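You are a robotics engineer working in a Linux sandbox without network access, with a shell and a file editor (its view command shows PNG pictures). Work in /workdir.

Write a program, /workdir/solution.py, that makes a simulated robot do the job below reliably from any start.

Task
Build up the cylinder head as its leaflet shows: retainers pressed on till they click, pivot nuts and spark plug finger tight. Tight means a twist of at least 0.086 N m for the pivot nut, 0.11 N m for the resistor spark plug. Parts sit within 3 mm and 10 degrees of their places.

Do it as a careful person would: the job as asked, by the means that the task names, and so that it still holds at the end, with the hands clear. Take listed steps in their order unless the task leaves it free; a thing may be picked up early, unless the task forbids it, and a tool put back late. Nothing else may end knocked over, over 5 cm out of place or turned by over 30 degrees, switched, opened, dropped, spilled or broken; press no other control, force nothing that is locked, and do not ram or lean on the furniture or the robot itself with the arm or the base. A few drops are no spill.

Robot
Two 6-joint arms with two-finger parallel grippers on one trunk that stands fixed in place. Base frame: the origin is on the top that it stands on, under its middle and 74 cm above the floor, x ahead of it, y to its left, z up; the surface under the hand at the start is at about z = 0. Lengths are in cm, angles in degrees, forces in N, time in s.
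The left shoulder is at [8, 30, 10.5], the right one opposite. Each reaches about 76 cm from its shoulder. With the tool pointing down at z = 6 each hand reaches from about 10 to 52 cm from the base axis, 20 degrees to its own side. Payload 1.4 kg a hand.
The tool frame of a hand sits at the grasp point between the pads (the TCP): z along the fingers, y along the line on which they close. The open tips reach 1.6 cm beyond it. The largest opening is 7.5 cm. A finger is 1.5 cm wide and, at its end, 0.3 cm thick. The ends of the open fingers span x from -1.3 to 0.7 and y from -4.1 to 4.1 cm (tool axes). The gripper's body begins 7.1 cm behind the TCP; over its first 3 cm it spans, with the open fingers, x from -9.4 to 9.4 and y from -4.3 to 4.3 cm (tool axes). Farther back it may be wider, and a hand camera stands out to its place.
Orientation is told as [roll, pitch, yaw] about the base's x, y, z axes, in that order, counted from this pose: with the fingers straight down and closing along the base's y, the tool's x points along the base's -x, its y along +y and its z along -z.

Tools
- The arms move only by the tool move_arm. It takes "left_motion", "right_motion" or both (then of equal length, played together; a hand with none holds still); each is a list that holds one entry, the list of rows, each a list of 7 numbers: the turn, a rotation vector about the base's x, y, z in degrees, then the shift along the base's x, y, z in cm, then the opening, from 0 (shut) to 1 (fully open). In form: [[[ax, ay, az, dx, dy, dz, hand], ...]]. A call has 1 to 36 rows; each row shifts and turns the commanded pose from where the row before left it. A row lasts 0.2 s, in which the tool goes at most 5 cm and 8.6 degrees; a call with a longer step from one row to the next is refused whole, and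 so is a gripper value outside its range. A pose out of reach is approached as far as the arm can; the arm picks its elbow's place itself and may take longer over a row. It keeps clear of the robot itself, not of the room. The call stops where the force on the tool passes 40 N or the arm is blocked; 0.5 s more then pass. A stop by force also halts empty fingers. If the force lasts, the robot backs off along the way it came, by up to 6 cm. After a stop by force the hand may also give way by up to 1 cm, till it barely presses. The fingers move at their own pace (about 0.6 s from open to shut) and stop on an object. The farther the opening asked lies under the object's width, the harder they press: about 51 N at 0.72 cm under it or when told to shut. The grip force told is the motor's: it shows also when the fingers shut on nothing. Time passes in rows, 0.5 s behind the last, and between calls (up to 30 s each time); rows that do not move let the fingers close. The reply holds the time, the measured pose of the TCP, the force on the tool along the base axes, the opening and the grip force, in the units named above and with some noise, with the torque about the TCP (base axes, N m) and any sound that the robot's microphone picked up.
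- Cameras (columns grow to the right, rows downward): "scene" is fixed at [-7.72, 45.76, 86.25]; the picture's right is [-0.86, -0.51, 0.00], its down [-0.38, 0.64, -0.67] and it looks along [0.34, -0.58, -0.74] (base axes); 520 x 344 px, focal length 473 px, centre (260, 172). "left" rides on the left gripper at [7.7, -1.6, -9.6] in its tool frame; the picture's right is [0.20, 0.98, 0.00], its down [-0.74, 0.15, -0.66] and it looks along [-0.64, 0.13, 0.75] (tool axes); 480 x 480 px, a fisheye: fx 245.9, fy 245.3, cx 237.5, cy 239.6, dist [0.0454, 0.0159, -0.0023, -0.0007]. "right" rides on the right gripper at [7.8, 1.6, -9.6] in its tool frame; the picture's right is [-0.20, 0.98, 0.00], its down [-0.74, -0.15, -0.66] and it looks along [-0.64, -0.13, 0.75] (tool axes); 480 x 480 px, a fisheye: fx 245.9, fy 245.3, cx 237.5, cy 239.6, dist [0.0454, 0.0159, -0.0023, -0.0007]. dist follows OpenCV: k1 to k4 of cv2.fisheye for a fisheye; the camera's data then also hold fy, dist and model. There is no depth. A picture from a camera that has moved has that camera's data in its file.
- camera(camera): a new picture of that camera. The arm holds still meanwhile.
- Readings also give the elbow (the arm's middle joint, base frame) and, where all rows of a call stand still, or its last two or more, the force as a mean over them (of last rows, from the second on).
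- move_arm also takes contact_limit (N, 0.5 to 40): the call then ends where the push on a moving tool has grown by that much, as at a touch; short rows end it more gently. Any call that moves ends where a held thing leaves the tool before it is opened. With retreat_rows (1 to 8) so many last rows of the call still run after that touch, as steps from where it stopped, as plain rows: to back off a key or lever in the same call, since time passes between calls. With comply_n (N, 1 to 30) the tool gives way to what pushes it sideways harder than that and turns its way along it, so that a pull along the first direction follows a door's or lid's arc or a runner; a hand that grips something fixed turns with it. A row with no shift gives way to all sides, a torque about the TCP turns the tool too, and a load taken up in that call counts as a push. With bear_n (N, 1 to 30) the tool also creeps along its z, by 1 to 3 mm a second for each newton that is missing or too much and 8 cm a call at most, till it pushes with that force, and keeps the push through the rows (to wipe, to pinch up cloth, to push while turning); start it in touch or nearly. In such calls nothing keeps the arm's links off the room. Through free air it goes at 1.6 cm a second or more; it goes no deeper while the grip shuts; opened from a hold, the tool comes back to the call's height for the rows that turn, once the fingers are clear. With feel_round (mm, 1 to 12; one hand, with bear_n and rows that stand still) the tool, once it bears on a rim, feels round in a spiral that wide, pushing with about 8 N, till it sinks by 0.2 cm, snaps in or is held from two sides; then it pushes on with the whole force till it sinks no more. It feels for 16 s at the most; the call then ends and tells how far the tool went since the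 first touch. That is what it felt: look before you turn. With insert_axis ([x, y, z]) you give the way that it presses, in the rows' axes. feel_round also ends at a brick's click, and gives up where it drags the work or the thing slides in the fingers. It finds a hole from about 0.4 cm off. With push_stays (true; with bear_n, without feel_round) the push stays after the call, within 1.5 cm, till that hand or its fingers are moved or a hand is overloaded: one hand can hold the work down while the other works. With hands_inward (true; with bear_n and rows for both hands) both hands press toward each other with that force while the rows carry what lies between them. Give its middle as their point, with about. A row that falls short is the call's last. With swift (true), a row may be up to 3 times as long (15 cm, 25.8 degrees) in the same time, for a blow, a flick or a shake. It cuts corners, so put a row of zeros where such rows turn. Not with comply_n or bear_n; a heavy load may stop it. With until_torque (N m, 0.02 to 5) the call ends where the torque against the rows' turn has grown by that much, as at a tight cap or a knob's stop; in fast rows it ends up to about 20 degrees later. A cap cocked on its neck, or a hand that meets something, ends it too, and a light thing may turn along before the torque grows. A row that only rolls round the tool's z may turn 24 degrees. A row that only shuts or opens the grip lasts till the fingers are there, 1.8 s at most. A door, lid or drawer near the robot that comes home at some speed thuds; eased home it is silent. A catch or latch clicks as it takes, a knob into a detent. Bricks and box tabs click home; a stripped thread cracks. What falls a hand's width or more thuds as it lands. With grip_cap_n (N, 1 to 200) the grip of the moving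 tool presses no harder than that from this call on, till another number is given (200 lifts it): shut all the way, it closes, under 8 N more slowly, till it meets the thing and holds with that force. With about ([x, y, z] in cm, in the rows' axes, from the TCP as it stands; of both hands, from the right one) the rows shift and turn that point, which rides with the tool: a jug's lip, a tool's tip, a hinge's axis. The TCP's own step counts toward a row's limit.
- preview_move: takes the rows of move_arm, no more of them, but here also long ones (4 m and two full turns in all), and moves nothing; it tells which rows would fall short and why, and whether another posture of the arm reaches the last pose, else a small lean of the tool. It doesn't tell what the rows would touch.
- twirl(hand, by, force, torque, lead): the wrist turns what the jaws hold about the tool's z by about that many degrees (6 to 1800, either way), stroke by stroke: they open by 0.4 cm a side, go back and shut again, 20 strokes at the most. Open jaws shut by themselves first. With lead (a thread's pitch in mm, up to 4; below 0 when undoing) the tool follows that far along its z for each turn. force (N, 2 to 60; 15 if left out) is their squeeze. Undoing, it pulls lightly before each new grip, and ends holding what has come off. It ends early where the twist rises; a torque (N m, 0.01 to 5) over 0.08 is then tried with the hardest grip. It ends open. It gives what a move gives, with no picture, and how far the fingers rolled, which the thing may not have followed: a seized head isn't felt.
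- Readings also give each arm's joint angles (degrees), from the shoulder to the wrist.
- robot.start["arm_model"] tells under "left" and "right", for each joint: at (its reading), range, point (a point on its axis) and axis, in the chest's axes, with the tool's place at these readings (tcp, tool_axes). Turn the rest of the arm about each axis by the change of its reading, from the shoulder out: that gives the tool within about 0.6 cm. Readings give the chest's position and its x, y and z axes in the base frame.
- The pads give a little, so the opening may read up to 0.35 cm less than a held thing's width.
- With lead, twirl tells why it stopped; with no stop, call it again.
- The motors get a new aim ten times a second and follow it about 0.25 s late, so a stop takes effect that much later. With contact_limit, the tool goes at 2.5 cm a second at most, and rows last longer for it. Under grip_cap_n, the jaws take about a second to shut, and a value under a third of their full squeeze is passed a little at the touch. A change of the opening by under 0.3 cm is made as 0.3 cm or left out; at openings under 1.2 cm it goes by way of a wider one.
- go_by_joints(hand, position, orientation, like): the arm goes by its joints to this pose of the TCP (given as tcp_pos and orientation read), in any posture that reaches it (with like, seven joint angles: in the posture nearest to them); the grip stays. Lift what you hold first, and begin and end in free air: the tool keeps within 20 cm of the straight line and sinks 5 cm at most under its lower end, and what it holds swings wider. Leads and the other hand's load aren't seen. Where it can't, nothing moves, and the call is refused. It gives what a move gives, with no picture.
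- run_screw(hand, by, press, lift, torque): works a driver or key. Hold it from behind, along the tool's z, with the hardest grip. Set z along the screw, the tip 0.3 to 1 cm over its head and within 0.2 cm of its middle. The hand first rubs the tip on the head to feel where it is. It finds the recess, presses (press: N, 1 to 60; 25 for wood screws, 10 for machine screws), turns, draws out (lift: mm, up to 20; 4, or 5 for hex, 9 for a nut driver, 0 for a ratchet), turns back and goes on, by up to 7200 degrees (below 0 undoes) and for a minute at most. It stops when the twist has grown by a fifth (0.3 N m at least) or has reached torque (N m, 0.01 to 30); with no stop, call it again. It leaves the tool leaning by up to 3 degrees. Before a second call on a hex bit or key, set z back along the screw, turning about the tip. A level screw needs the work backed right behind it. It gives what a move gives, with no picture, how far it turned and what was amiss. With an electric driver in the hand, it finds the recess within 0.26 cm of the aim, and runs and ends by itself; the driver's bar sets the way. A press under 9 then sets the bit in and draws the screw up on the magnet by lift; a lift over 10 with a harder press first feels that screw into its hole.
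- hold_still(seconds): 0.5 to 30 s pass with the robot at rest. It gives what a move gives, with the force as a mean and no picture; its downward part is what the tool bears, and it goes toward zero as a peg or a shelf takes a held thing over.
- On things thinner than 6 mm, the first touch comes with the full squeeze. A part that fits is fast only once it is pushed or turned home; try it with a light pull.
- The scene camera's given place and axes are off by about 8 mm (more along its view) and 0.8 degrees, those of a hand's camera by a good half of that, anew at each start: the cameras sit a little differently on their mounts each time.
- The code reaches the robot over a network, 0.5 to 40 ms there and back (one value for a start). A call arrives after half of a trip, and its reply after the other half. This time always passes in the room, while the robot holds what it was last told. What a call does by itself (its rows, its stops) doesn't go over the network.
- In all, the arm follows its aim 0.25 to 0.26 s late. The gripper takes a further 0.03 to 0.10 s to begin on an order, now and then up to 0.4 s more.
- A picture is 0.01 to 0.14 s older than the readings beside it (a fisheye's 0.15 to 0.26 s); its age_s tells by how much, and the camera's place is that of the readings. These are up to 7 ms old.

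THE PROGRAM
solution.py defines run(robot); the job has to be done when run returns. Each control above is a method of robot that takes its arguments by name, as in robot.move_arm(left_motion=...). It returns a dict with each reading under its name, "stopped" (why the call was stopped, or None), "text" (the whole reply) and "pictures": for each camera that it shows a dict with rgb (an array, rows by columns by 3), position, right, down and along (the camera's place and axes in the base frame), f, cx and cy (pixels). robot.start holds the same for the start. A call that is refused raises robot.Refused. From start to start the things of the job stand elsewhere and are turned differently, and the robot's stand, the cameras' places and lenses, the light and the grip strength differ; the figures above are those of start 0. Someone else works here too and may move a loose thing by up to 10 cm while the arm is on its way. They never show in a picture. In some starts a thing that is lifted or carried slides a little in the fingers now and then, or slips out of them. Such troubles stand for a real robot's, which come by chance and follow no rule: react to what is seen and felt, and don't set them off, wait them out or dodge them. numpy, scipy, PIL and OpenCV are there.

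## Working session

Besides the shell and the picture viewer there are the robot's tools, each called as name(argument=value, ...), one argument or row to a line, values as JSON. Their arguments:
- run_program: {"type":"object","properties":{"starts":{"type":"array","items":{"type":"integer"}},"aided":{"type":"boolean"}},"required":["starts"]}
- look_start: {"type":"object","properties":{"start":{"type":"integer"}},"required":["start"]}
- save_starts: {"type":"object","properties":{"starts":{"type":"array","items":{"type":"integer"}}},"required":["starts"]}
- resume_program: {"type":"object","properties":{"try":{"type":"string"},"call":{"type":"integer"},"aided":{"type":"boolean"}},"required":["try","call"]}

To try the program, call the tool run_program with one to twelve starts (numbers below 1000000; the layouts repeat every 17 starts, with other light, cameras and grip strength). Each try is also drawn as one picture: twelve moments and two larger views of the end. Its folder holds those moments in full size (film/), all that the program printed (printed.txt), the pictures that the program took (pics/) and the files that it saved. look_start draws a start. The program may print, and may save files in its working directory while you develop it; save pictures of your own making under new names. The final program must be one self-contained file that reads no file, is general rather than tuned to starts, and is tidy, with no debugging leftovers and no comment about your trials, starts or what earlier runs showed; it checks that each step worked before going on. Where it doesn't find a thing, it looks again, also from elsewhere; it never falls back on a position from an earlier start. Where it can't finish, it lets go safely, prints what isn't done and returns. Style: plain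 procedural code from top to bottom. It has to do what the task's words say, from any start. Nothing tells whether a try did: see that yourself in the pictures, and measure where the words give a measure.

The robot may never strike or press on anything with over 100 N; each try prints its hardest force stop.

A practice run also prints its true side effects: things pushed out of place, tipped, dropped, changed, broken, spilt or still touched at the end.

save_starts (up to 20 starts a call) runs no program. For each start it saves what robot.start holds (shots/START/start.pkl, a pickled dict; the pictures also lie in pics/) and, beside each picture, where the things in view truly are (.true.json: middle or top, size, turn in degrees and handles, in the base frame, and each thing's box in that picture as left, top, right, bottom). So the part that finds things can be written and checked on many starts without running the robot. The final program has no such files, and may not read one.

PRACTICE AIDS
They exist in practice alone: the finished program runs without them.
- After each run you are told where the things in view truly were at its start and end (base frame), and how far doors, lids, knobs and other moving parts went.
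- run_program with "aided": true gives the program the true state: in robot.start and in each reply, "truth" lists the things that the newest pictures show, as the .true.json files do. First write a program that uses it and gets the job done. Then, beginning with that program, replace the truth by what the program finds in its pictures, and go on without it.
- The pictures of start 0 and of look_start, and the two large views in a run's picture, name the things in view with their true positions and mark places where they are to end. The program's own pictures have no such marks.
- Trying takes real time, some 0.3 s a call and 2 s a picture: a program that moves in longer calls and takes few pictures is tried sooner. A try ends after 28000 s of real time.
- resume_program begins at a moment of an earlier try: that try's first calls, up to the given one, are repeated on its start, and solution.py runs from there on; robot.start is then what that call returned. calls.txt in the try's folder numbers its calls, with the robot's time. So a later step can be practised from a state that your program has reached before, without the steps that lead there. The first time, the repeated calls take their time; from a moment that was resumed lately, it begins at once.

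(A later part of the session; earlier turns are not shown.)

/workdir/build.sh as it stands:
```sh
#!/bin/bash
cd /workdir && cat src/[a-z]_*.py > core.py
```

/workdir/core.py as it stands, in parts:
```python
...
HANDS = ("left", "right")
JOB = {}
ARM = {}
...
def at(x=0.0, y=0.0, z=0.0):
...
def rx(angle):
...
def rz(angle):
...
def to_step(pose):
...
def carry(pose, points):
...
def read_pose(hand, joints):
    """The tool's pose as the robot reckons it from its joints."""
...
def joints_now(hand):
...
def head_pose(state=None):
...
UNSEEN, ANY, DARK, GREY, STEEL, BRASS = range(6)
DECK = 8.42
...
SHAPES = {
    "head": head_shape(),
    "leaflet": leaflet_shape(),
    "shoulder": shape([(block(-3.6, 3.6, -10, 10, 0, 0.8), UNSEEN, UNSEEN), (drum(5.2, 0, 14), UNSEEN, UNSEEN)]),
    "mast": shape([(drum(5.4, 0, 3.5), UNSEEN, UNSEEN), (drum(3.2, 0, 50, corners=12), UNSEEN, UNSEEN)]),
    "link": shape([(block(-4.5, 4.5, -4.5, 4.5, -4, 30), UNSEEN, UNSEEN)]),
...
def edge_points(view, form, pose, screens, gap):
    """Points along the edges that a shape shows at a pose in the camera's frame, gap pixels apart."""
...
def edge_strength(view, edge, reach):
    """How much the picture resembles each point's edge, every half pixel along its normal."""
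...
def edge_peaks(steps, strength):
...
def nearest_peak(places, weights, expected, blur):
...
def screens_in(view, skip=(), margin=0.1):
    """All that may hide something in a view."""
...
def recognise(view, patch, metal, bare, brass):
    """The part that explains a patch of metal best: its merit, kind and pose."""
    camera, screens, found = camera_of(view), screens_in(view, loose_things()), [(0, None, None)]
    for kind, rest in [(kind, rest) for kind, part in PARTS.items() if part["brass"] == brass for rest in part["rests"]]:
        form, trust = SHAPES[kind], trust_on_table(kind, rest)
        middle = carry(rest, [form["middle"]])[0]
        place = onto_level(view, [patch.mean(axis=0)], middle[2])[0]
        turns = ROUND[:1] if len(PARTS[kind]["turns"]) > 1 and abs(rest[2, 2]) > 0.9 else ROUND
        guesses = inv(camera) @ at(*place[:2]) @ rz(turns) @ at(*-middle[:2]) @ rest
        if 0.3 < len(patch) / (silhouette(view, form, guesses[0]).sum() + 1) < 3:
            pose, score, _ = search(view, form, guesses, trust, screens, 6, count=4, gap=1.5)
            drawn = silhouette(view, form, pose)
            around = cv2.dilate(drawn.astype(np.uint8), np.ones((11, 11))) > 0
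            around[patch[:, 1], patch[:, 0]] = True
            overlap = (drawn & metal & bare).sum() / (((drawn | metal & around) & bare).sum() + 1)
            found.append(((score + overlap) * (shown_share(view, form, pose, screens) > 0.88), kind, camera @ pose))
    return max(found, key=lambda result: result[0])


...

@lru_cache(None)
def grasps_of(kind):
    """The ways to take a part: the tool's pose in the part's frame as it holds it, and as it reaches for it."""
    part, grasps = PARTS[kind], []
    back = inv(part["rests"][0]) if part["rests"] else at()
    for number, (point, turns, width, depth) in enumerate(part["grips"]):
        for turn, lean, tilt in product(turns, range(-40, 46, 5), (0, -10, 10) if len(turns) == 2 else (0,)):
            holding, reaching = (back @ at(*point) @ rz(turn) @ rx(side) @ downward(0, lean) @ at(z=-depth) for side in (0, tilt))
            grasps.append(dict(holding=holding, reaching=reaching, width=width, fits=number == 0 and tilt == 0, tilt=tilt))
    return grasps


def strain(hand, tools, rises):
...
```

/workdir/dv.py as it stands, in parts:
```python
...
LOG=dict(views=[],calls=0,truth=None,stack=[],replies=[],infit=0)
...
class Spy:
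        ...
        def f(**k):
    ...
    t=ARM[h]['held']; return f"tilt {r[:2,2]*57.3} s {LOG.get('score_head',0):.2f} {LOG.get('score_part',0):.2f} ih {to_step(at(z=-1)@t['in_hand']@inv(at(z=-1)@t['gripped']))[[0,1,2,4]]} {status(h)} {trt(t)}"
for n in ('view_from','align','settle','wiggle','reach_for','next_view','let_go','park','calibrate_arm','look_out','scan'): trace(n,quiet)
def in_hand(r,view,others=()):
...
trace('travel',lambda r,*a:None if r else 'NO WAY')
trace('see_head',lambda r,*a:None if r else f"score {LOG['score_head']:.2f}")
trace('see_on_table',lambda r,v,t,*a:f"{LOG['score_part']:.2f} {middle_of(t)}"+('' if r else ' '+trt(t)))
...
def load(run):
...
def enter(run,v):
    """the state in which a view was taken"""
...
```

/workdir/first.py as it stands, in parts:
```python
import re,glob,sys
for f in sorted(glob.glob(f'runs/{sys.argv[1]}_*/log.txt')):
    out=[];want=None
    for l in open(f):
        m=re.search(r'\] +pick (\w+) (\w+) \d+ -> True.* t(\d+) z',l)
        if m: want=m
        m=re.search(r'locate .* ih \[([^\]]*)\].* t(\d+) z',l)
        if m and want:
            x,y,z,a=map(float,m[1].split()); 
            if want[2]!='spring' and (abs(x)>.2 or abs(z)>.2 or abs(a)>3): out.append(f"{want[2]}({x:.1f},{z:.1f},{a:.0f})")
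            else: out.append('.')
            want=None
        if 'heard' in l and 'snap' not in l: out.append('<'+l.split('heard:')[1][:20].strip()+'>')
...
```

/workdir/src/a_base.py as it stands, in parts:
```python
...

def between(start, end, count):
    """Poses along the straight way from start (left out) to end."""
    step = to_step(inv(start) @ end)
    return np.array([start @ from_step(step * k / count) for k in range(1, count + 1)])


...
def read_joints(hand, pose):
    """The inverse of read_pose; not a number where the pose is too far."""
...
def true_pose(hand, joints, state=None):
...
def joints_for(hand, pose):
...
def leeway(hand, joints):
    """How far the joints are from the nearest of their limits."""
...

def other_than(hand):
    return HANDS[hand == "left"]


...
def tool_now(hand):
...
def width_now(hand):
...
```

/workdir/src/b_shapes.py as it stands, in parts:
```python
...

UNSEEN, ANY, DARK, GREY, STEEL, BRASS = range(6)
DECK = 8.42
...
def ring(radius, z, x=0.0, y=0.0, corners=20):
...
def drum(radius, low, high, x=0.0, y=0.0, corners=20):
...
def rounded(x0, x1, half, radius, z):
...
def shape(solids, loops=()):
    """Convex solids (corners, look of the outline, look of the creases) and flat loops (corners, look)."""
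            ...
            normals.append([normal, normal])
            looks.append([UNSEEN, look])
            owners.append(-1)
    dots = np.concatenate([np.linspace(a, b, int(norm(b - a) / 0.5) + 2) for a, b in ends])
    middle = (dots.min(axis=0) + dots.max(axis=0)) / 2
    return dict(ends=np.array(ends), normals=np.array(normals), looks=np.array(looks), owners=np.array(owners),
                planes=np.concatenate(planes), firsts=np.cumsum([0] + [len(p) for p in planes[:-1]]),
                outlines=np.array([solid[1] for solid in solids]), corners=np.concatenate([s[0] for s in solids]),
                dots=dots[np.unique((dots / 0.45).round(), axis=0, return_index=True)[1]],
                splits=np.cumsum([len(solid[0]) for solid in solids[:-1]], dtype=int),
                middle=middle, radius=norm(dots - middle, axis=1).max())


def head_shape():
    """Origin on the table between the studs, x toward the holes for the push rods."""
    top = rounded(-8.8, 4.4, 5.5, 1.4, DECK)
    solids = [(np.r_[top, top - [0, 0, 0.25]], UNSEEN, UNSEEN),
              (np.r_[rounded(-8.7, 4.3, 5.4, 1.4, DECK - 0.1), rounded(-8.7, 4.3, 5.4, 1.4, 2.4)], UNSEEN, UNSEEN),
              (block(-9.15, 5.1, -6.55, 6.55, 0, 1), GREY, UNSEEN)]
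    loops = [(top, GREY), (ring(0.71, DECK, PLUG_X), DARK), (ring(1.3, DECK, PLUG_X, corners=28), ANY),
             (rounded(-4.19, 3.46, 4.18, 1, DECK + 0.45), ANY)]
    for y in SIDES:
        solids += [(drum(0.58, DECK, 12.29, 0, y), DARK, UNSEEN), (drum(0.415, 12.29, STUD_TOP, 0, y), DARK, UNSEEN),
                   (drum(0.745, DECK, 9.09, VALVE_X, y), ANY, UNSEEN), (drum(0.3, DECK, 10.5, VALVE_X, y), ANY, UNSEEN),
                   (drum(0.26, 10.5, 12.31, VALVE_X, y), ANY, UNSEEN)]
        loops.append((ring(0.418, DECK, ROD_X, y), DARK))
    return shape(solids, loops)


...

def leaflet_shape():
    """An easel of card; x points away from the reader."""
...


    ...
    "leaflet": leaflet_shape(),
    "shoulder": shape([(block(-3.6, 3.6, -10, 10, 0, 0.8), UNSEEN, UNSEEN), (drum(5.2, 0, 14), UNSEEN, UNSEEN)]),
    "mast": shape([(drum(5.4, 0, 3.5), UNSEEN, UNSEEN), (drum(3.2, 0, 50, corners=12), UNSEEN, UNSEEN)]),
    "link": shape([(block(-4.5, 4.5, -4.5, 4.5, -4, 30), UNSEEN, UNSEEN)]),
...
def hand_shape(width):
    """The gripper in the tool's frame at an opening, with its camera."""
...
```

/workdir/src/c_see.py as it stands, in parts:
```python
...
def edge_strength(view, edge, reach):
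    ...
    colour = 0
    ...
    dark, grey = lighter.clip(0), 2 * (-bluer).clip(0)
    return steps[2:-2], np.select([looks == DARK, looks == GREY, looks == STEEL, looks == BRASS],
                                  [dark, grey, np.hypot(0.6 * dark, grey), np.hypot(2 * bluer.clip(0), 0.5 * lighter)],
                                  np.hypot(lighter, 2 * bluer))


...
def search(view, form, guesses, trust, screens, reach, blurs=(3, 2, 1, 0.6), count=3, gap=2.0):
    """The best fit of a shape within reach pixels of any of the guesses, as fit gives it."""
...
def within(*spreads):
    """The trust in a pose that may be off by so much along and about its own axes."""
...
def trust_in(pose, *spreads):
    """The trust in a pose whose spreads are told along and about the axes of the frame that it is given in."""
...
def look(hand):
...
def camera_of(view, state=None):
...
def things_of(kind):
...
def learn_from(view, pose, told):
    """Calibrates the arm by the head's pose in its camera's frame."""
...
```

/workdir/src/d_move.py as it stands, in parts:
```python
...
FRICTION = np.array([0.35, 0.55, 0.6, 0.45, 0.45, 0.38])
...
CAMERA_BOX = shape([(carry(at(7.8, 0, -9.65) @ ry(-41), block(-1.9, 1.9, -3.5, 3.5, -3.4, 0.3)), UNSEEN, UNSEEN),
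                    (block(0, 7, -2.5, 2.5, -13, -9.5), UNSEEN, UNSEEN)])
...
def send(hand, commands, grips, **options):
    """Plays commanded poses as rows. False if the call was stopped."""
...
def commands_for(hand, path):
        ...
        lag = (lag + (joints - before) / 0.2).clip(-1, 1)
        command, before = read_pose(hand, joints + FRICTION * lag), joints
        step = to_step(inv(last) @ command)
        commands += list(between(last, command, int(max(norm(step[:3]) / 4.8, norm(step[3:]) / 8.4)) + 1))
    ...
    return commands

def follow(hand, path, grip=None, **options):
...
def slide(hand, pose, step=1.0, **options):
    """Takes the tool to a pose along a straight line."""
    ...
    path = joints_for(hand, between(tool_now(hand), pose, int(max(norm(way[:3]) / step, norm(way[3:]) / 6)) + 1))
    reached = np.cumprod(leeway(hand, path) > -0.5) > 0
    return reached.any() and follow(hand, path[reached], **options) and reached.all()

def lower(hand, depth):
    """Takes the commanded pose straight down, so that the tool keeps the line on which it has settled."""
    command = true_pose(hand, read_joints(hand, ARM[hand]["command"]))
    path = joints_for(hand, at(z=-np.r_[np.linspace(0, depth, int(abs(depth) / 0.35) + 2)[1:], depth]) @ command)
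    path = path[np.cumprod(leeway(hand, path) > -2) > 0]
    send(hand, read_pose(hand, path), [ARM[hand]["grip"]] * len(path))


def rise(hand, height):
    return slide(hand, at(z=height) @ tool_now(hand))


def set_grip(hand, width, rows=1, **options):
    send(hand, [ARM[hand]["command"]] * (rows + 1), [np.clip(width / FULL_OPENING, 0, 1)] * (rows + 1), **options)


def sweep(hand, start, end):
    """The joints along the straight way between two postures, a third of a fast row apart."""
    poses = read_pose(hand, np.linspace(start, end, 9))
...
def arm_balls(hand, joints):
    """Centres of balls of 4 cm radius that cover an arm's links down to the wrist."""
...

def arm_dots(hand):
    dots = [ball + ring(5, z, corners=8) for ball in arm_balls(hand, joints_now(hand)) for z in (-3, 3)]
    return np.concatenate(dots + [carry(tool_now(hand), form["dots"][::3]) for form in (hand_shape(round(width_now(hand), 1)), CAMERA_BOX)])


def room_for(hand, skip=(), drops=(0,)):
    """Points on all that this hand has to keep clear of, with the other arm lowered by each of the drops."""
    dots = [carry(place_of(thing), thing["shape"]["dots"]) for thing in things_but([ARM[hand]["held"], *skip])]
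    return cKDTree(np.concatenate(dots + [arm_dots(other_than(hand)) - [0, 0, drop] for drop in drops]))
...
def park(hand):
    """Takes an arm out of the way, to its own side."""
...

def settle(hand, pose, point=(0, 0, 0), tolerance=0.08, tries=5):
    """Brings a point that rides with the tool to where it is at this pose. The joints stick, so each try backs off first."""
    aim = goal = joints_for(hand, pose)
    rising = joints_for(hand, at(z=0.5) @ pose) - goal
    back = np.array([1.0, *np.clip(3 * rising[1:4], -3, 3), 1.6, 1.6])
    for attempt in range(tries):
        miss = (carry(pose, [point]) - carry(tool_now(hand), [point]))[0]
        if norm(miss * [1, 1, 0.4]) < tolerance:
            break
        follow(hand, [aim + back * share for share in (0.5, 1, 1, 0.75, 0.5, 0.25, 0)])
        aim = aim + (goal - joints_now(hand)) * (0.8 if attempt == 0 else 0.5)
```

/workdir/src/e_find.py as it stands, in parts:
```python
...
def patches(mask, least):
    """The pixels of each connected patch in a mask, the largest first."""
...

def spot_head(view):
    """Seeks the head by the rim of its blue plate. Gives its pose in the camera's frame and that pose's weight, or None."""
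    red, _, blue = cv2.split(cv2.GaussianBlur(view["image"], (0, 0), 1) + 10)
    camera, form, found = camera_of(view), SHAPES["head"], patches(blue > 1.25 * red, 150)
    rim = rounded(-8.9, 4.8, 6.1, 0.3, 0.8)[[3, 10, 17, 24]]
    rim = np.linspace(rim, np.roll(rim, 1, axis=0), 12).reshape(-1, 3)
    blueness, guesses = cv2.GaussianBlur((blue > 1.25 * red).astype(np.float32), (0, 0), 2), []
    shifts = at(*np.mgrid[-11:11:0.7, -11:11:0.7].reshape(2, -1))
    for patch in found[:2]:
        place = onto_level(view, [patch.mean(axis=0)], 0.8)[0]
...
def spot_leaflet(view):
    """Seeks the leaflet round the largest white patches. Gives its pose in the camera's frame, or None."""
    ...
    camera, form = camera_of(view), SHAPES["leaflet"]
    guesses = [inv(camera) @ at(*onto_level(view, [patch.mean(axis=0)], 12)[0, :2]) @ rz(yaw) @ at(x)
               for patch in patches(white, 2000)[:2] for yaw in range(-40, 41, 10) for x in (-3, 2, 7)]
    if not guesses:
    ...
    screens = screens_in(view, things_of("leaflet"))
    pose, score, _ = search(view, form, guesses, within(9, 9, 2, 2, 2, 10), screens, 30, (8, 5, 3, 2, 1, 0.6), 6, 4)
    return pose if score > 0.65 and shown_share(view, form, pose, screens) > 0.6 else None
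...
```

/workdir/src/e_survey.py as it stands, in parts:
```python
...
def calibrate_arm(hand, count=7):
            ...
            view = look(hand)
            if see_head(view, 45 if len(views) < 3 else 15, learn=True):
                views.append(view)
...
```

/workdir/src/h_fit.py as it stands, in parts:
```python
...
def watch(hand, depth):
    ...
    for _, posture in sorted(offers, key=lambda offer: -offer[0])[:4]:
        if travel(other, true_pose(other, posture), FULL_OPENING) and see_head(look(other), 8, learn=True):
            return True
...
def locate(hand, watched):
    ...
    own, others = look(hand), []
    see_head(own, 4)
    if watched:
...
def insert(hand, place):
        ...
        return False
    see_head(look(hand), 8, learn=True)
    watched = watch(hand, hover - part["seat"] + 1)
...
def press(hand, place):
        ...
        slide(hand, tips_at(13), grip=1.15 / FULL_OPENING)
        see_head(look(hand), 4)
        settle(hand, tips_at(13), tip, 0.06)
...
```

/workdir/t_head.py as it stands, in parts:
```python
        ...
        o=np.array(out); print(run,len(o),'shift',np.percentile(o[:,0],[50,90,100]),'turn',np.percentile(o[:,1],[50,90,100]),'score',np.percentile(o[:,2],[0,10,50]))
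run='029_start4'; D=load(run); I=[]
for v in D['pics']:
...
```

View /workdir/v/a.png

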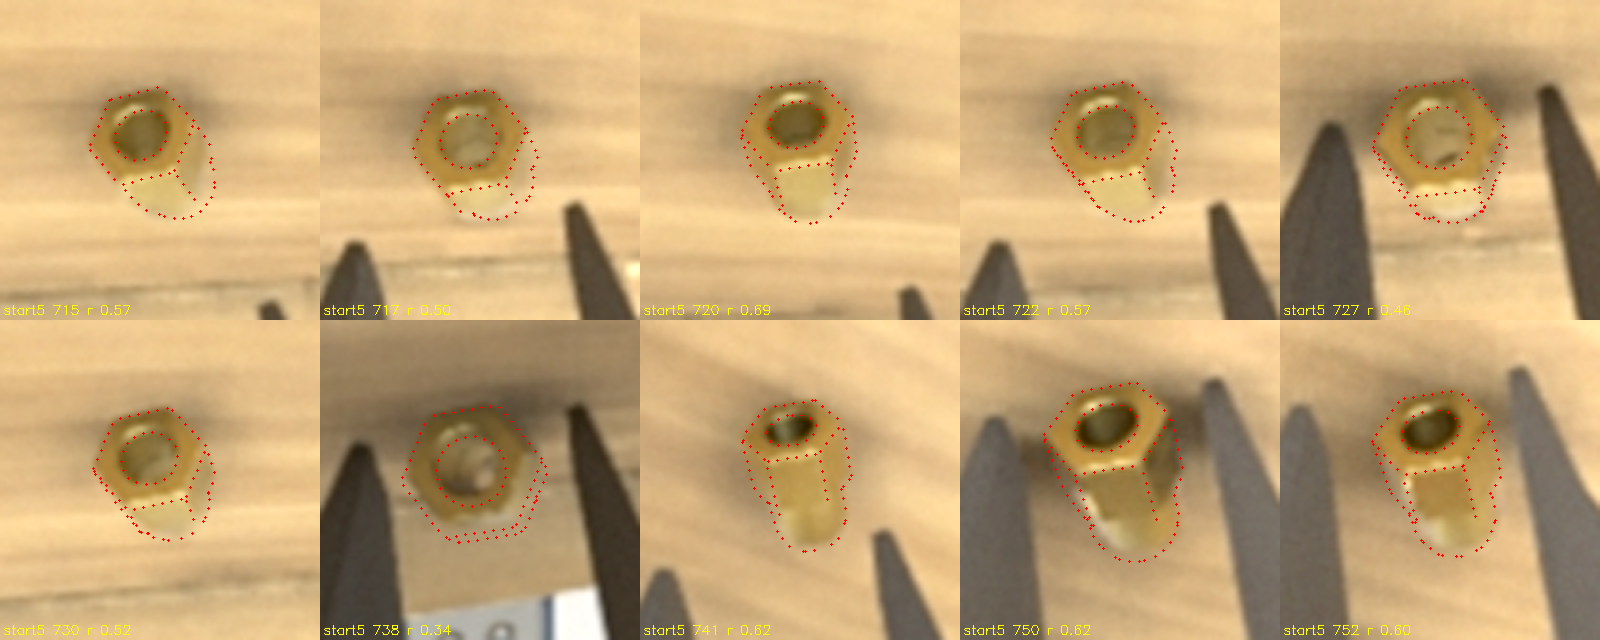

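```bash
cd /workdir && cat > t_tight.py <<'EOF'
from dv import *
for run in sys.argv[1:]:
    D=load(run); P=D['pics']; last=-9; rows=[]; groups=[]
    for c,n,st,r,cmd in D['replies']:
        if st=='tighten' and n=='move_arm':
            if c>last+12: groups.append([])
            groups[-1].append((c,r,cmd)); last=c
    for g in groups:
        h=max(HANDS,key=lambda h:np.std([r[h+'_grip_width'] for c,r,_ in g])); print(run,g[0][0],g[-1][0],h); s=[]
        for (c,r,_),(c2,r2,cmd) in zip(g,g[1:]):
            JOB['reply']=r; lag=to_step(read_pose(h,joints_now(h))@inv(cmd[h]))[5]
            if r[h+'_grasp_force']>5 or 'left the' in r['text']: s.append(f"{r[h+'_grip_width']:.2f}/{lag:.1f}/{r[h+'_wrist_torque'][2]:.2f}"+('!' if 'left the' in r['text'] else ''))
            elif s and s[-1]!='|': s.append('|')
        print('  ',*s[5:10],'...',*s[-14:])
EOF
OMP_NUM_THREADS=1 python3 t_tight.py 029_start7 029_start9 029_start12 029_start2; grep -h "choose_turn" runs/029_*/log.txt | cut -c1-100
```

```text
029_start7 508 622 left
   1.62/-0.0/0.00 1.62/0.2/0.03 1.62/0.2/0.05 1.62/-0.1/0.08 | ... 1.43/0.3/0.05 1.43/0.3/0.02 1.43/-0.1/0.01 | 1.42/0.1/0.02 1.42/0.4/0.05 1.42/0.1/0.01 1.42/0.2/0.01 | 1.42/0.2/-0.02 1.44/2.3/0.29 1.61/0.6/0.07 1.60/1.7/0.24 |
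029_start7 661 774 left
   1.42/-0.0/0.01 1.40/0.5/0.03 1.40/0.2/0.01 1.40/0.2/0.02 | ... 1.46/-0.0/-0.01 1.46/1.4/0.14 1.46/0.8/0.05 1.46/0.5/0.06 | 1.42/0.2/0.00 1.46/2.4/0.28 0.00/0.0/0.03! 0.00/-0.7/0.05 | 1.44/-0.2/0.00 1.44/0.5/0.06 1.57/2.6/0.32 |
029_start7 833 910 left
   1.81/-0.6/-0.03 1.81/0.9/0.05 1.79/1.0/0.03 1.81/1.3/0.03 | ... 1.81/-0.5/0.00 1.81/0.8/0.03 1.81/0.9/0.03 1.79/1.1/0.00 | 1.85/-0.7/0.01 1.85/0.8/0.07 1.85/0.8/0.07 1.85/2.0/0.24 | 1.83/-0.4/0.00 2.04/1.8/0.15 1.99/3.8/0.51 |
029_start9 853 973 right
   1.60/0.1/-0.01 1.60/0.3/0.03 1.60/0.3/0.00 1.60/0.4/0.03 | ... 1.41/0.4/0.09 1.41/0.6/0.07 1.41/0.9/0.02 | 1.41/-0.5/-0.01 1.44/2.0/0.29 0.00/0.0/0.00! 0.00/1.6/0.06 | 1.63/-0.3/0.02 1.48/1.9/0.25 1.56/-0.1/-0.03 1.56/0.3/0.18 |
029_start9 1035 1154 right
   1.41/-0.4/-0.04 1.41/0.1/0.08 1.41/0.6/0.03 1.41/0.1/0.05 | ... 1.41/-0.2/0.02 1.41/0.5/0.07 1.41/0.5/0.04 1.41/1.5/0.21 | 1.41/-0.2/0.06 0.00/0.0/0.01! 0.00/0.4/0.00 0.00/0.2/0.01 | 1.44/0.0/0.11 1.60/1.0/0.07 1.60/1.5/0.27 |
029_start9 1192 1268 right
   2.05/-0.7/-0.02 2.05/0.9/0.02 2.05/1.1/0.04 2.05/0.9/0.02 | ... | 1.82/-0.4/0.01 1.82/0.5/0.05 1.82/0.8/0.04 1.82/0.6/0.02 | 1.82/-0.6/0.00 1.82/0.9/0.00 1.82/0.7/0.02 1.82/0.7/0.06 | 1.79/-0.5/-0.03 1.94/3.7/0.45 |
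029_start12 600 713 right
   1.42/-0.4/0.02 1.42/-0.1/0.07 1.42/0.3/0.04 1.42/0.4/0.04 | ... 1.42/0.2/-0.01 1.42/0.2/-0.02 1.42/0.8/0.01 1.42/0.7/0.01 | 1.42/0.0/-0.01 1.42/0.7/0.01 1.42/0.8/0.07 1.46/2.5/0.27 | 1.48/0.0/0.10 1.57/0.5/0.09 1.60/2.2/0.19 |
029_start12 749 868 right
   1.42/-0.0/0.00 1.42/0.8/0.03 1.42/1.0/-0.01 1.42/0.8/0.02 | ... 1.40/1.2/0.02 1.40/1.3/0.05 | 1.40/0.0/-0.04 1.40/1.0/0.08 1.40/1.6/0.03 1.40/1.4/0.10 | 1.40/-0.1/0.01 0.05/0.0/-0.01! | 1.57/-0.3/-0.06 1.58/1.9/0.24 |
029_start12 928 1011 right
   1.82/-0.4/-0.03 1.82/1.1/0.04 1.82/0.7/0.04 1.82/0.9/0.06 | ... 1.82/-0.3/-0.05 1.82/1.1/0.06 1.82/1.1/0.05 1.93/3.7/0.46 | 1.96/-0.4/0.05 1.93/1.1/-0.02 0.61/0.0/0.13! 0.00/0.0/-0.02! | 1.96/-0.2/0.09 1.91/0.3/-0.05 2.07/1.9/0.22 |
029_start2 644 756 left
   1.44/-0.1/-0.08 1.44/0.2/0.03 1.44/0.6/0.03 1.44/0.6/0.04 | ... | 1.44/-0.3/0.01 1.42/0.4/0.03 1.42/0.6/0.06 1.42/0.7/-0.01 | 1.42/-0.1/0.02 1.42/0.7/0.02 1.42/0.6/0.04 1.42/1.2/0.14 | 1.44/-0.1/0.05 1.63/1.6/0.10 |
[592]  choose_turn nut -> (1.90,right,25,90,120)  
[742]  choose_turn nut -> (2.10,right,30,90,120)  
[921]  choose_turn plug -> (0.39,right,10,90,120)  
[635]  choose_turn nut -> (1.98,left,30,20,120)  
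[804]  choose_turn nut -> (1.87,left,25,20,120)  
[501]  choose_turn nut -> (1.82,left,20,30,120)  
[655]  choose_turn nut -> (1.59,left,15,40,120)  
[825]  choose_turn plug -> (0.36,left,10,20,120)  
[844]  choose_turn nut -> (1.75,right,25,100,120)  
[1027]  choose_turn nut -> (2.00,right,30,100,120)  
[1184]  choose_turn plug -> (0.36,right,10,110,120)  
```

```bash
cd /workdir && cat > t_rim.py <<'EOF'
from dv import *
V=[]
for run in ('029_start4','029_start7','029_start12','029_start5'):
    D=load(run)
    for v in [v for v in D['pics'] if v['tag'].split('/')[-1] in('insert','watch','calibrate_arm') and v['fits'] and v['fits'][0][2]>.68][::3]:
        enter(run,v); V.append((v,v['fits'][0][1],screens_in(v)))
print(len(V))
for z in (0,.2,.45):
  out=[]
  for w in np.arange(.3,.85,.05):
    form=shape([(drum(.1,0,1),UNSEEN,UNSEEN)],[(rounded(-4.19-w,3.46+w,4.18+w,1+w,DECK+z+.03),ANY)]); s=[]
    for v,pose,scr in V:
        e=edge_points(v,form,pose,[(f,p,-.03 if f is SHAPES['head'] else m) for f,p,m in scr],3)
        if len(e['pixels'])>8: s.append(nearest_peak(*edge_peaks(*edge_strength(v,e,3)),np.zeros(len(e['pixels'])),.6)[1].mean())
    out.append(np.mean(s))
  print(z,np.array(out))
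EOF
OMP_NUM_THREADS=1 python3 t_rim.py
```

```text
39
0 [0.5  0.52 0.54 0.53 0.46 0.33 0.23 0.15 0.12 0.11 0.12]
0.2 [0.41 0.4  0.38 0.39 0.42 0.4  0.34 0.28 0.26 0.25 0.25]
0.45 [0.37 0.52 0.59 0.57 0.49 0.42 0.35 0.29 0.24 0.2  0.18]
```

```bash
cd /workdir && cp -r src src_029 && python3 - <<'EOF'
import re
def sub(f,a,b,n=1):
    s=open('src/'+f).read(); assert s.count(a)>=1,(f,a); open('src/'+f,'w').write(s.replace(a,b) if n==0 else s.replace(a,b,n))
def func(f,name,new):
    s=open('src/'+f).read(); m=re.search(r'^def '+name+r'\(.*?(?=^def |^@|^# ---|^[A-Z_]+ = |\Z)',s,re.S|re.M); assert m,name
    tail='\n\n' if m.end()<len(s) else ''
    open('src/'+f,'w').write(s[:m.start()]+(new.strip('\n')+'\n'+tail if new else '')+s[m.end():])
open('ed.py','w').write('''import re
def sub(f,a,b,n=1):
    s=open('src/'+f).read(); assert s.count(a)>=1,(f,a); open('src/'+f,'w').write(s.replace(a,b) if n==0 else s.replace(a,b,n))
def func(f,name,new):
    s=open('src/'+f).read(); m=re.search(r'^def '+name+r'\\(.*?(?=^def |^@|^# ---|^[A-Z_]+ = |\\Z)',s,re.S|re.M); assert m,name
    tail='\\n\\n' if m.end()<len(s) else ''
    open('src/'+f,'w').write(s[:m.start()]+(new.strip('\\n')+'\\n'+tail if new else '')+s[m.end():])
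''')
# shapes
sub('b_shapes.py','UNSEEN, ANY, DARK, GREY, STEEL, BRASS = range(6)','UNSEEN, ANY, DARK, GREY, STEEL, BRASS, WIRE = range(7)')
sub('b_shapes.py','(rounded(-4.19, 3.46, 4.18, 1, DECK + 0.45), ANY)]','(rounded(-4.19, 3.46, 4.18, 1, DECK + 0.45), ANY), (rounded(-4.61, 3.88, 4.6, 1.42, DECK + 0.45), ANY)]')
sub('b_shapes.py','def leaflet_shape():','''@lru_cache(None)
def coil_shape(phase):
    """The gleam along a spring's wire: six turns, of which the outer ones are closed."""
    turn = np.arange(0, 2161, 30)
    height = np.interp(turn, [0, 260, 400, 1760, 1900, 2160], [0.09, 0.21, 0.375, 2.505, 2.67, 2.79])
    cuts = carry(rz(turn + phase) @ at(0.92, 0, height) @ rx(90), ring(0.08, 0, corners=6))
    form = shape([(np.r_[first, last], WIRE, UNSEEN) for first, last in zip(cuts, cuts[1:])])
    lengthwise = norm(form["ends"][:, 0] - form["ends"][:, 1], axis=1) > 0.3
    return dict(form, **{key: form[key][lengthwise] for key in ("ends", "normals", "looks", "owners")})


def leaflet_shape():''')
sub('c_see.py','''    return steps[2:-2], np.select([looks == DARK, looks == GREY, looks == STEEL, looks == BRASS],
                                  [dark, grey, np.hypot(0.6 * dark, grey), np.hypot(2 * bluer.clip(0), 0.5 * lighter)],
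                                  np.hypot(lighter, 2 * bluer))''','''    strengths = {DARK: dark, GREY: grey, STEEL: np.hypot(0.6 * dark, grey), BRASS: np.hypot(2 * bluer.clip(0), 0.5 * lighter),
                 WIRE: np.hypot((-rise[..., 2] / level[..., 2]).clip(0), grey)}
    return steps[2:-2], np.select([looks == look for look in strengths], list(strengths.values()), np.hypot(lighter, 2 * bluer))''')
func('c_see.py','see_head','''
def see_head(view, reach, learn=False):
    """Notes where the head is by this arm's reckoning. False if the view doesn't show it."""
    screens, guess = screens_in(view, things_of("head")), inv(camera_of(view)) @ head_pose()
    if reach > 10:
        pose, score, told = search(view, SHAPES["head"], [guess], within(2, 2, 2, 4, 4, 4), screens, reach, (5, 3, 2, 1, 0.6), gap=3)
    else:
        trust = trust_in(at(z=-10), 0.15, 0.15, 0.15, 0.5, 0.5, 0.5)
        pose, score, told = search(view, SHAPES["head"], [guess], trust, screens, reach, (2, 1, 0.6), gap=3)
    shown = score > (0.55 if reach > 10 else 0.45)
    if shown and learn:
        learn_from(view, pose, told)
    ARM[view["hand"]]["head"] = camera_of(view) @ (pose if shown else guess)
    return shown
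''')
# finding
sub('e_find.py','def spot_head(view):','''def blueness_in(view):
    """How much bluer than the wood each pixel is."""
    red, _, blue = cv2.split(cv2.GaussianBlur(view["image"], (0, 0), 1) + 10)
    return (np.log(blue / red) - np.median(np.log(blue / red))) * (blue > 25)


def spot_head(view):''')
sub('e_find.py','''    red, _, blue = cv2.split(cv2.GaussianBlur(view["image"], (0, 0), 1) + 10)
    camera, form, found = camera_of(view), SHAPES["head"], patches(blue > 1.25 * red, 150)
''','''    camera, form, blue = camera_of(view), SHAPES["head"], blueness_in(view) > 0.85
''')
sub('e_find.py','cv2.GaussianBlur((blue > 1.25 * red).astype(np.float32), (0, 0), 2)','cv2.GaussianBlur(blue.astype(np.float32), (0, 0), 2)')
sub('e_find.py','for patch in found[:2]:','for patch in patches(blue, 150)[:2]:')
sub('e_find.py','''    red, _, blue = cv2.split(cv2.GaussianBlur(view["image"], (0, 0), 1) + 10)
    white = cv2.morphologyEx(((blue > 0.75 * red) & (red > 0.8 * np.median(red))).astype(np.uint8), cv2.MORPH_OPEN, np.ones((5, 5)))
''','''    white = (blueness_in(view) > 0.35) & (view["image"][..., 0] > 0.8 * np.median(view["image"][..., 0]))
    white = cv2.morphologyEx(white.astype(np.uint8), cv2.MORPH_OPEN, np.ones((5, 5)))
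''')
EOF
./build.sh; cat > t_head2.py <<'EOF'
from dv import *
import glob
for run in sorted(glob.glob('runs/029_*'))[::2]+['runs/029_start4']:
    run=run[5:]; D=load(run); out=[]
    for v in [v for v in D['pics'] if v['tag'].endswith('locate') and v['fits'] and v['fits'][0][0]=='head'][::3]:
        old=v['fits'][0][2]; enter(run,v); v['fits']=[]; core.see_head(v,4); c=at(0,0,11)
        d=to_step(inv(head_pose()@c)@ARM[v['hand']]['head']@c); out.append((norm(d[:3]),norm(d[3:]),LOG['score_head'],old))
    if out:
        o=np.array(out); print(run,len(o),'shift',np.percentile(o[:,0],[50,90,100]),'turn',np.percentile(o[:,1],[50,90,100]),'score',np.percentile(o[:,2],[0,10,50]),np.percentile(o[:,3],[0,10,50]))
for run in sorted(glob.glob('runs/029_*')):
    run=run[5:]; D=load(run); out=[]
    for v in [v for v in D['pics'] if v['tag'].endswith('look_out')][:5]:
        enter(run,v); old=[f[0][0]+f"{f[2]:.2f}" for f in v['fits']]; v['fits']=[]; a=spot_head(v); b=spot_leaflet(v); out.append(f"{v['hand'][0]}:{' '.join(old)}>{' '.join(f[0][0]+f'{f[2]:.2f}' for f in v['fits'])}{'H' if a else ''}{'L' if b is not None else ''}")
    print(run[4:],' | '.join(out))
EOF
OMP_NUM_THREADS=1 python3 t_head2.py
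```

```text
029_start0 2 shift [0.12 0.17 0.19] turn [0.22 0.26 0.27] score [0.73 0.73 0.73] [0.74 0.74 0.74]
029_start10 7 shift [0.11 0.18 0.18] turn [0.33 0.77 0.78] score [0.57 0.61 0.7 ] [0.57 0.62 0.71]
029_start12 25 shift [0.1  0.19 0.25] turn [0.25 0.57 0.82] score [0.53 0.63 0.73] [0.53 0.62 0.76]
029_start5 25 shift [0.12 0.17 0.2 ] turn [0.24 0.42 0.5 ] score [0.61 0.65 0.72] [0.61 0.69 0.73]
[0] see_head right 4 -> False score 0.13 
029_start7 22 shift [0.15 0.21 0.38] turn [0.3  0.47 0.76] score [0.13 0.7  0.74] [0.66 0.71 0.77]
029_start4 27 shift [0.14 0.17 0.18] turn [0.43 0.63 0.75] score [0.71 0.71 0.74] [0.42 0.44 0.74]
start0 l:h0.75 l0.84>h0.74 l0.83HL | r:h0.35 l0.85>h0.73 l0.85HL | r:>l0.85L | r:h0.72>h0.72 l0.85HL
start1 l:h0.76 l0.85>h0.76 l0.85HL | r:h0.71 l0.78>h0.71 l0.78H | r:l0.82>h0.53 l0.82L
start10 l:h0.75 l0.85>h0.74 l0.85HL | r:h0.68 l0.77>h0.68 l0.77HL
start11 l:h0.76 l0.86>h0.75 l0.86HL | r:h0.73 l0.82>h0.73 l0.82HL
start12 l:h0.65 l0.80>h0.66 l0.51H | l:l0.75>h0.64 l0.75L | r:h0.00 l0.84>h0.00 l0.84L | r:h0.00>h0.30 l0.85L | r:h0.00>h0.71 l0.86H
start2 l:h0.69 l0.85>h0.69 l0.85HL | r:h0.71 l0.77>h0.71 l0.77HL
start3 l:h0.72 l0.81>h0.71 l0.61H | r:h0.30 l0.55>h0.32 l0.85L | r:l0.59>l0.86L | r:l0.86>l0.00 | r:h0.33 l0.60>h0.34 l0.86L
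start4 l:h0.73 l0.86>h0.74 l0.85HL | l:l0.85>l0.85L | r:h0.76 l0.85>h0.75 l0.85HL
start5 l:h0.78 l0.81>h0.78 l0.59H | r:h0.67 l0.84>h0.66 l0.84HL
start6 l:h0.75 l0.85>h0.75 l0.86HL | r:h0.77 l0.85>h0.78 l0.85HL
start7 l:h0.73 l0.85>h0.73 l0.85HL | r:h0.72 l0.83>h0.73 l0.58H
start9 l:h0.65 l0.82>h0.67 l0.80HL | r:h0.75 l0.84>h0.74 l0.55H
```

```bash
cd /workdir && cat > t_leaf.py <<'EOF'
from dv import *
import glob,inspect
src=inspect.getsource(core.spot_leaflet)
V=[]
for run in sorted(glob.glob('runs/029_*')):
    run=run[5:]; D=load(run); V+=[(run,v) for v in D['pics'] if v['tag'].endswith('look_out')][:4]
for name,reps in (('.45',[('0.35','0.45')]),('.35 open11',[('(5, 5)','(11, 11)')]),('.45 bright',[('0.35','0.42'),('0.8 * np','1.0 * np')])):
    s=src
    for a,b in reps: s=s.replace(a,b)
    exec(s,core.__dict__); out=[]
    for run,v in V:
        load(run); enter(run,v); v['fits']=[]; b=core.spot_leaflet(v); out.append(f"{v['fits'][0][2]:.2f}"[1:]+('' if b is not None else '-') if v['fits'] else 'x')
    print(name,*out)
run='029_start7'; D=load(run)
for v in [v for v in D['pics'] if v['tag'].endswith('locate') and v['fits'] and v['fits'][0][0]=='head'][::3]:
    old=v['fits'][0]; enter(run,v); v['fits']=[]
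    if not core.see_head(v,4): print(v['call'],old[2],to_step(inv(head_pose()@at(z=11))@camera_of(v)@old[1]@at(z=11)))
EOF
OMP_NUM_THREADS=1 python3 t_leaf.py
```

```text
.45 .83 .85 .85 .00- .85 .67- .82 .85 .77 .86 .82 .50- .75 .84 x .85 .77 .61- .37- .71- .00- .85 .85 .85 .60- .84 .86 .85 .85 .75 .80 .54-
.35 open11 .83 .85 .85 .85 .59- .79- .82 .85 .77 .86 .82 .48- .75 .84 .85 .85 .62- .66 .85 .86 .00- .85 .85 .85 .53- .84 .86 .85 .59- .57- .80 .66-
.45 bright .83 .85 .85 .00- .85 .78- .82 .85 .77 .86 .82 .48- .75 .84 .85 .85 .77 .81 .85 .86 .00- .85 .85 .85 .60- .84 .85 .85 .85 .58- .80 .65-
[0] see_head right 4 -> False score 0.13 
649 0.6553484380076335 [ 0.39 -0.04  0.23 -0.95 -0.91 -0.22]
```

```bash
cd /workdir && python3 - <<'EOF'
from ed import *
sub('e_find.py','''(blueness_in(view) > 0.35) & (view["image"][..., 0] > 0.8 * np.median(view["image"][..., 0]))''','''(blueness_in(view) > 0.42) & (view["image"][..., 0] > np.median(view["image"][..., 0]))''')
sub('e_find.py','''@ rz(yaw) @ at(x)
               for patch in patches(white, 2000)[:2] for yaw in range(-40, 41, 10) for x in (-3, 2, 7)]''','''@ rz(yaw) @ at(x, y)
               for patch in patches(white, 2000)[:2] for yaw, x, y in product(range(-40, 41, 10), (-3, 2, 7), (-6, 0, 6))]''')
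sub('e_find.py','(8, 5, 3, 2, 1, 0.6), 6, 4)','(8, 5, 3, 2, 1, 0.6), 10, 4)')
func('c_see.py','see_head','''
def see_head(view, reach=4, learn=False):
    """Notes where the head is by this arm's reckoning, seeking it within reach pixels or more. False if the view doesn't show it."""
    screens, guess, fits = screens_in(view, things_of("head")), inv(camera_of(view)) @ head_pose(), []
    while reach < 100 and all(score < 0.6 for _, score, _ in fits):
        trust, blurs = trust_in(at(z=-10), *[0.035 * reach] * 3, *[0.12 * reach] * 3), (5, 3, 2, 1, 0.6)[2 * (reach < 10):]
        fits.append(search(view, SHAPES["head"], [guess], trust, screens, reach, blurs, gap=3))
        reach *= 3
        if len(fits) == 2:
            break
    pose, score, told = max(fits, key=lambda result: result[1])
    if score > 0.55 and learn:
        learn_from(view, pose, told)
    ARM[view["hand"]]["head"] = camera_of(view) @ (pose if score > 0.45 else guess)
    return score > 0.55
''')
func('c_see.py','see_head','''
def see_head(view, reaches=(4, 12), learn=False):
    """Notes where the head is by this arm's reckoning, seeking it within so many pixels. False if the view doesn't show it."""
    screens, guess, fits = screens_in(view, things_of("head")), inv(camera_of(view)) @ head_pose(), []
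    for reach in reaches:
        if all(score < 0.6 for _, score, _ in fits):
            trust, blurs = trust_in(at(z=-10), *[0.035 * reach] * 3, *[0.12 * reach] * 3), (5, 3, 2, 1, 0.6)[2 * (reach < 10):]
            fits.append(search(view, SHAPES["head"], [guess], trust, screens, reach, blurs, gap=3))
    pose, score, told = max(fits, key=lambda result: result[1])
    if score > 0.55 and learn:
        learn_from(view, pose, told)
    ARM[view["hand"]]["head"] = camera_of(view) @ (pose if score > 0.45 else guess)
    return score > 0.55
''')
sub('e_survey.py','see_head(view, 45 if len(views) < 3 else 15, learn=True)','see_head(view, (45,) if len(views) < 3 else (15, 45), learn=True)')
sub('h_fit.py','see_head(look(other), 8, learn=True)','see_head(look(other), learn=True)')
sub('h_fit.py','see_head(look(hand), 8, learn=True)','see_head(look(hand), learn=True)',0)
sub('h_fit.py','see_head(own, 4)','see_head(own)')
sub('h_fit.py','see_head(look(hand), 4)','see_head(look(hand))')

# ---- moving
sub('d_move.py','''        command, before = read_pose(hand, joints + FRICTION * lag), joints
''','''        command, before = read_pose(hand, within_limits(hand, joints + FRICTION * lag)), joints
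''')
sub('a_base.py','def other_than(hand):','''def within_limits(hand, joints):
    return np.clip(joints, ARM[hand]["limits"][:, 0] + 0.2, ARM[hand]["limits"][:, 1] - 0.2)


def other_than(hand):''')
func('d_move.py','lower','''
def lower(hand, depth):
    """Takes the commanded pose straight down, so that the tool keeps the line on which it has settled."""
    command = true_pose(hand, read_joints(hand, ARM[hand]["command"]))
    path = joints_for(hand, at(z=-np.r_[np.linspace(0, depth, int(abs(depth) / 0.35) + 2)[1:], depth]) @ command)
    path = within_limits(hand, path[np.cumprod(leeway(hand, path) > -3) > 0])
    return send(hand, read_pose(hand, path), [ARM[hand]["grip"]] * len(path))
''')
func('d_move.py','rise','''
def rise(hand, height):
    """Lifts the tool straight up, and takes the other arm away if that is in its way."""
    goal = at(z=height) @ tool_now(hand)
    for _ in range(3):
        slide(hand, goal)
        if (goal - tool_now(hand))[2, 3] < 0.8:
            return
        park(other_than(hand))
''')
sub('d_move.py','''    reached = np.cumprod(leeway(hand, path) > -0.5) > 0''','''    reached = np.cumprod(leeway(hand, path) > -3) > 0''')
func('d_move.py','arm_dots','''
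def arm_dots(hand):
    """Points all round an arm, as far from it as the robot keeps its other arm."""
    dots = [ball + ring(5, z, corners=8) for ball in arm_balls(hand, joints_now(hand)) for z in (-3, 3)]
    dots += [carry(tool_now(hand), form["dots"]) for form in (hand_shape(round(width_now(hand), 1)), CAMERA_BOX)]
    dots = thinned(np.concatenate(dots), 2)
    return thinned(np.concatenate([dots + shift for shift in (*ring(3.5, 0, corners=6), (0, 0, -3.5), (0, 0, 0), (0, 0, 3.5))]), 1.5)
''')
sub('a_base.py','def between(start, end, count):','''def thinned(points, gap):
    return points[np.unique((points / gap).round(), axis=0, return_index=True)[1]]


def between(start, end, count):''')
sub('b_shapes.py','dots=dots[np.unique((dots / 0.45).round(), axis=0, return_index=True)[1]],','dots=thinned(dots, 0.45),')
sub('b_shapes.py','''(drum(5.2, 0, 14), UNSEEN, UNSEEN)]),''','''(drum(5.2, 0, 14), UNSEEN, UNSEEN),
                       (drum(7.4, 8, 16), UNSEEN, UNSEEN)]),''')
sub('b_shapes.py','''(drum(3.2, 0, 50, corners=12), UNSEEN, UNSEEN)]),''','''(drum(3.2, 0, 8), UNSEEN, UNSEEN),
                   (drum(5.2, 8, 50, corners=12), UNSEEN, UNSEEN)]),''')
func('d_move.py','settle','''
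def settle(hand, pose, point=(0, 0, 0), tolerance=0.08, tries=5):
    """Brings a point that rides with the tool to where it is at this pose. The joints stick, so each try backs off first."""
    aim = goal = joints_for(hand, pose)
    rising = np.nan_to_num(joints_for(hand, at(z=0.5) @ pose) - goal)
    back = np.array([1.0, *np.clip(3 * rising[1:4], -3, 3), 1.6, 1.6])
    for attempt in range(tries):
        miss = (carry(pose, [point]) - carry(tool_now(hand), [point]))[0]
        if norm(miss * [1, 1, 0.4]) < tolerance or leeway(hand, goal) < -1:
            break
        if not follow(hand, [aim + back * share for share in (0.5, 1, 1, 0.75, 0.5, 0.25, 0)]):
            break
        aim = goal + (aim - goal + (goal - joints_now(hand)) * (0.8 if attempt == 0 else 0.5)).clip(-2, 2)
''')
EOF
./build.sh; sed -n 1,40p t_plan.py
```

```text
from dv import *
for s in map(int,sys.argv[1:]):
    offline(s); print('start',s,JOB['state'][36:],len(THINGS)); core.choose_move=choose_move
    for kind,place in STEPS:
        th=[t for t in things_of(kind) if 'on_head' not in t]
        if not th: print('  missing',kind); continue
        th=th[0]; out=[];t0=time.time(); p0=th['pose'][:2,3].round()
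        for n in range(4):
            m=choose_move(th,place)
            if m[1] is None: out.append('NONE'); break
            out.append(f"{m[0]:.1f} {m[1]} "+descr_move(m,th,place).split('] ')[1])
            if m[3] is None: break
            th['pose']=m[3]
        th['on_head']=seats_at(kind,place)[0]@at(z=-2.8*(kind=='rod'))
        if len(out)>1 or 'NONE' in out or float(out[0].split()[0])>2.5 or time.time()-t0>3: print('  ',kind,p0,out,round(time.time()-t0,1))
```

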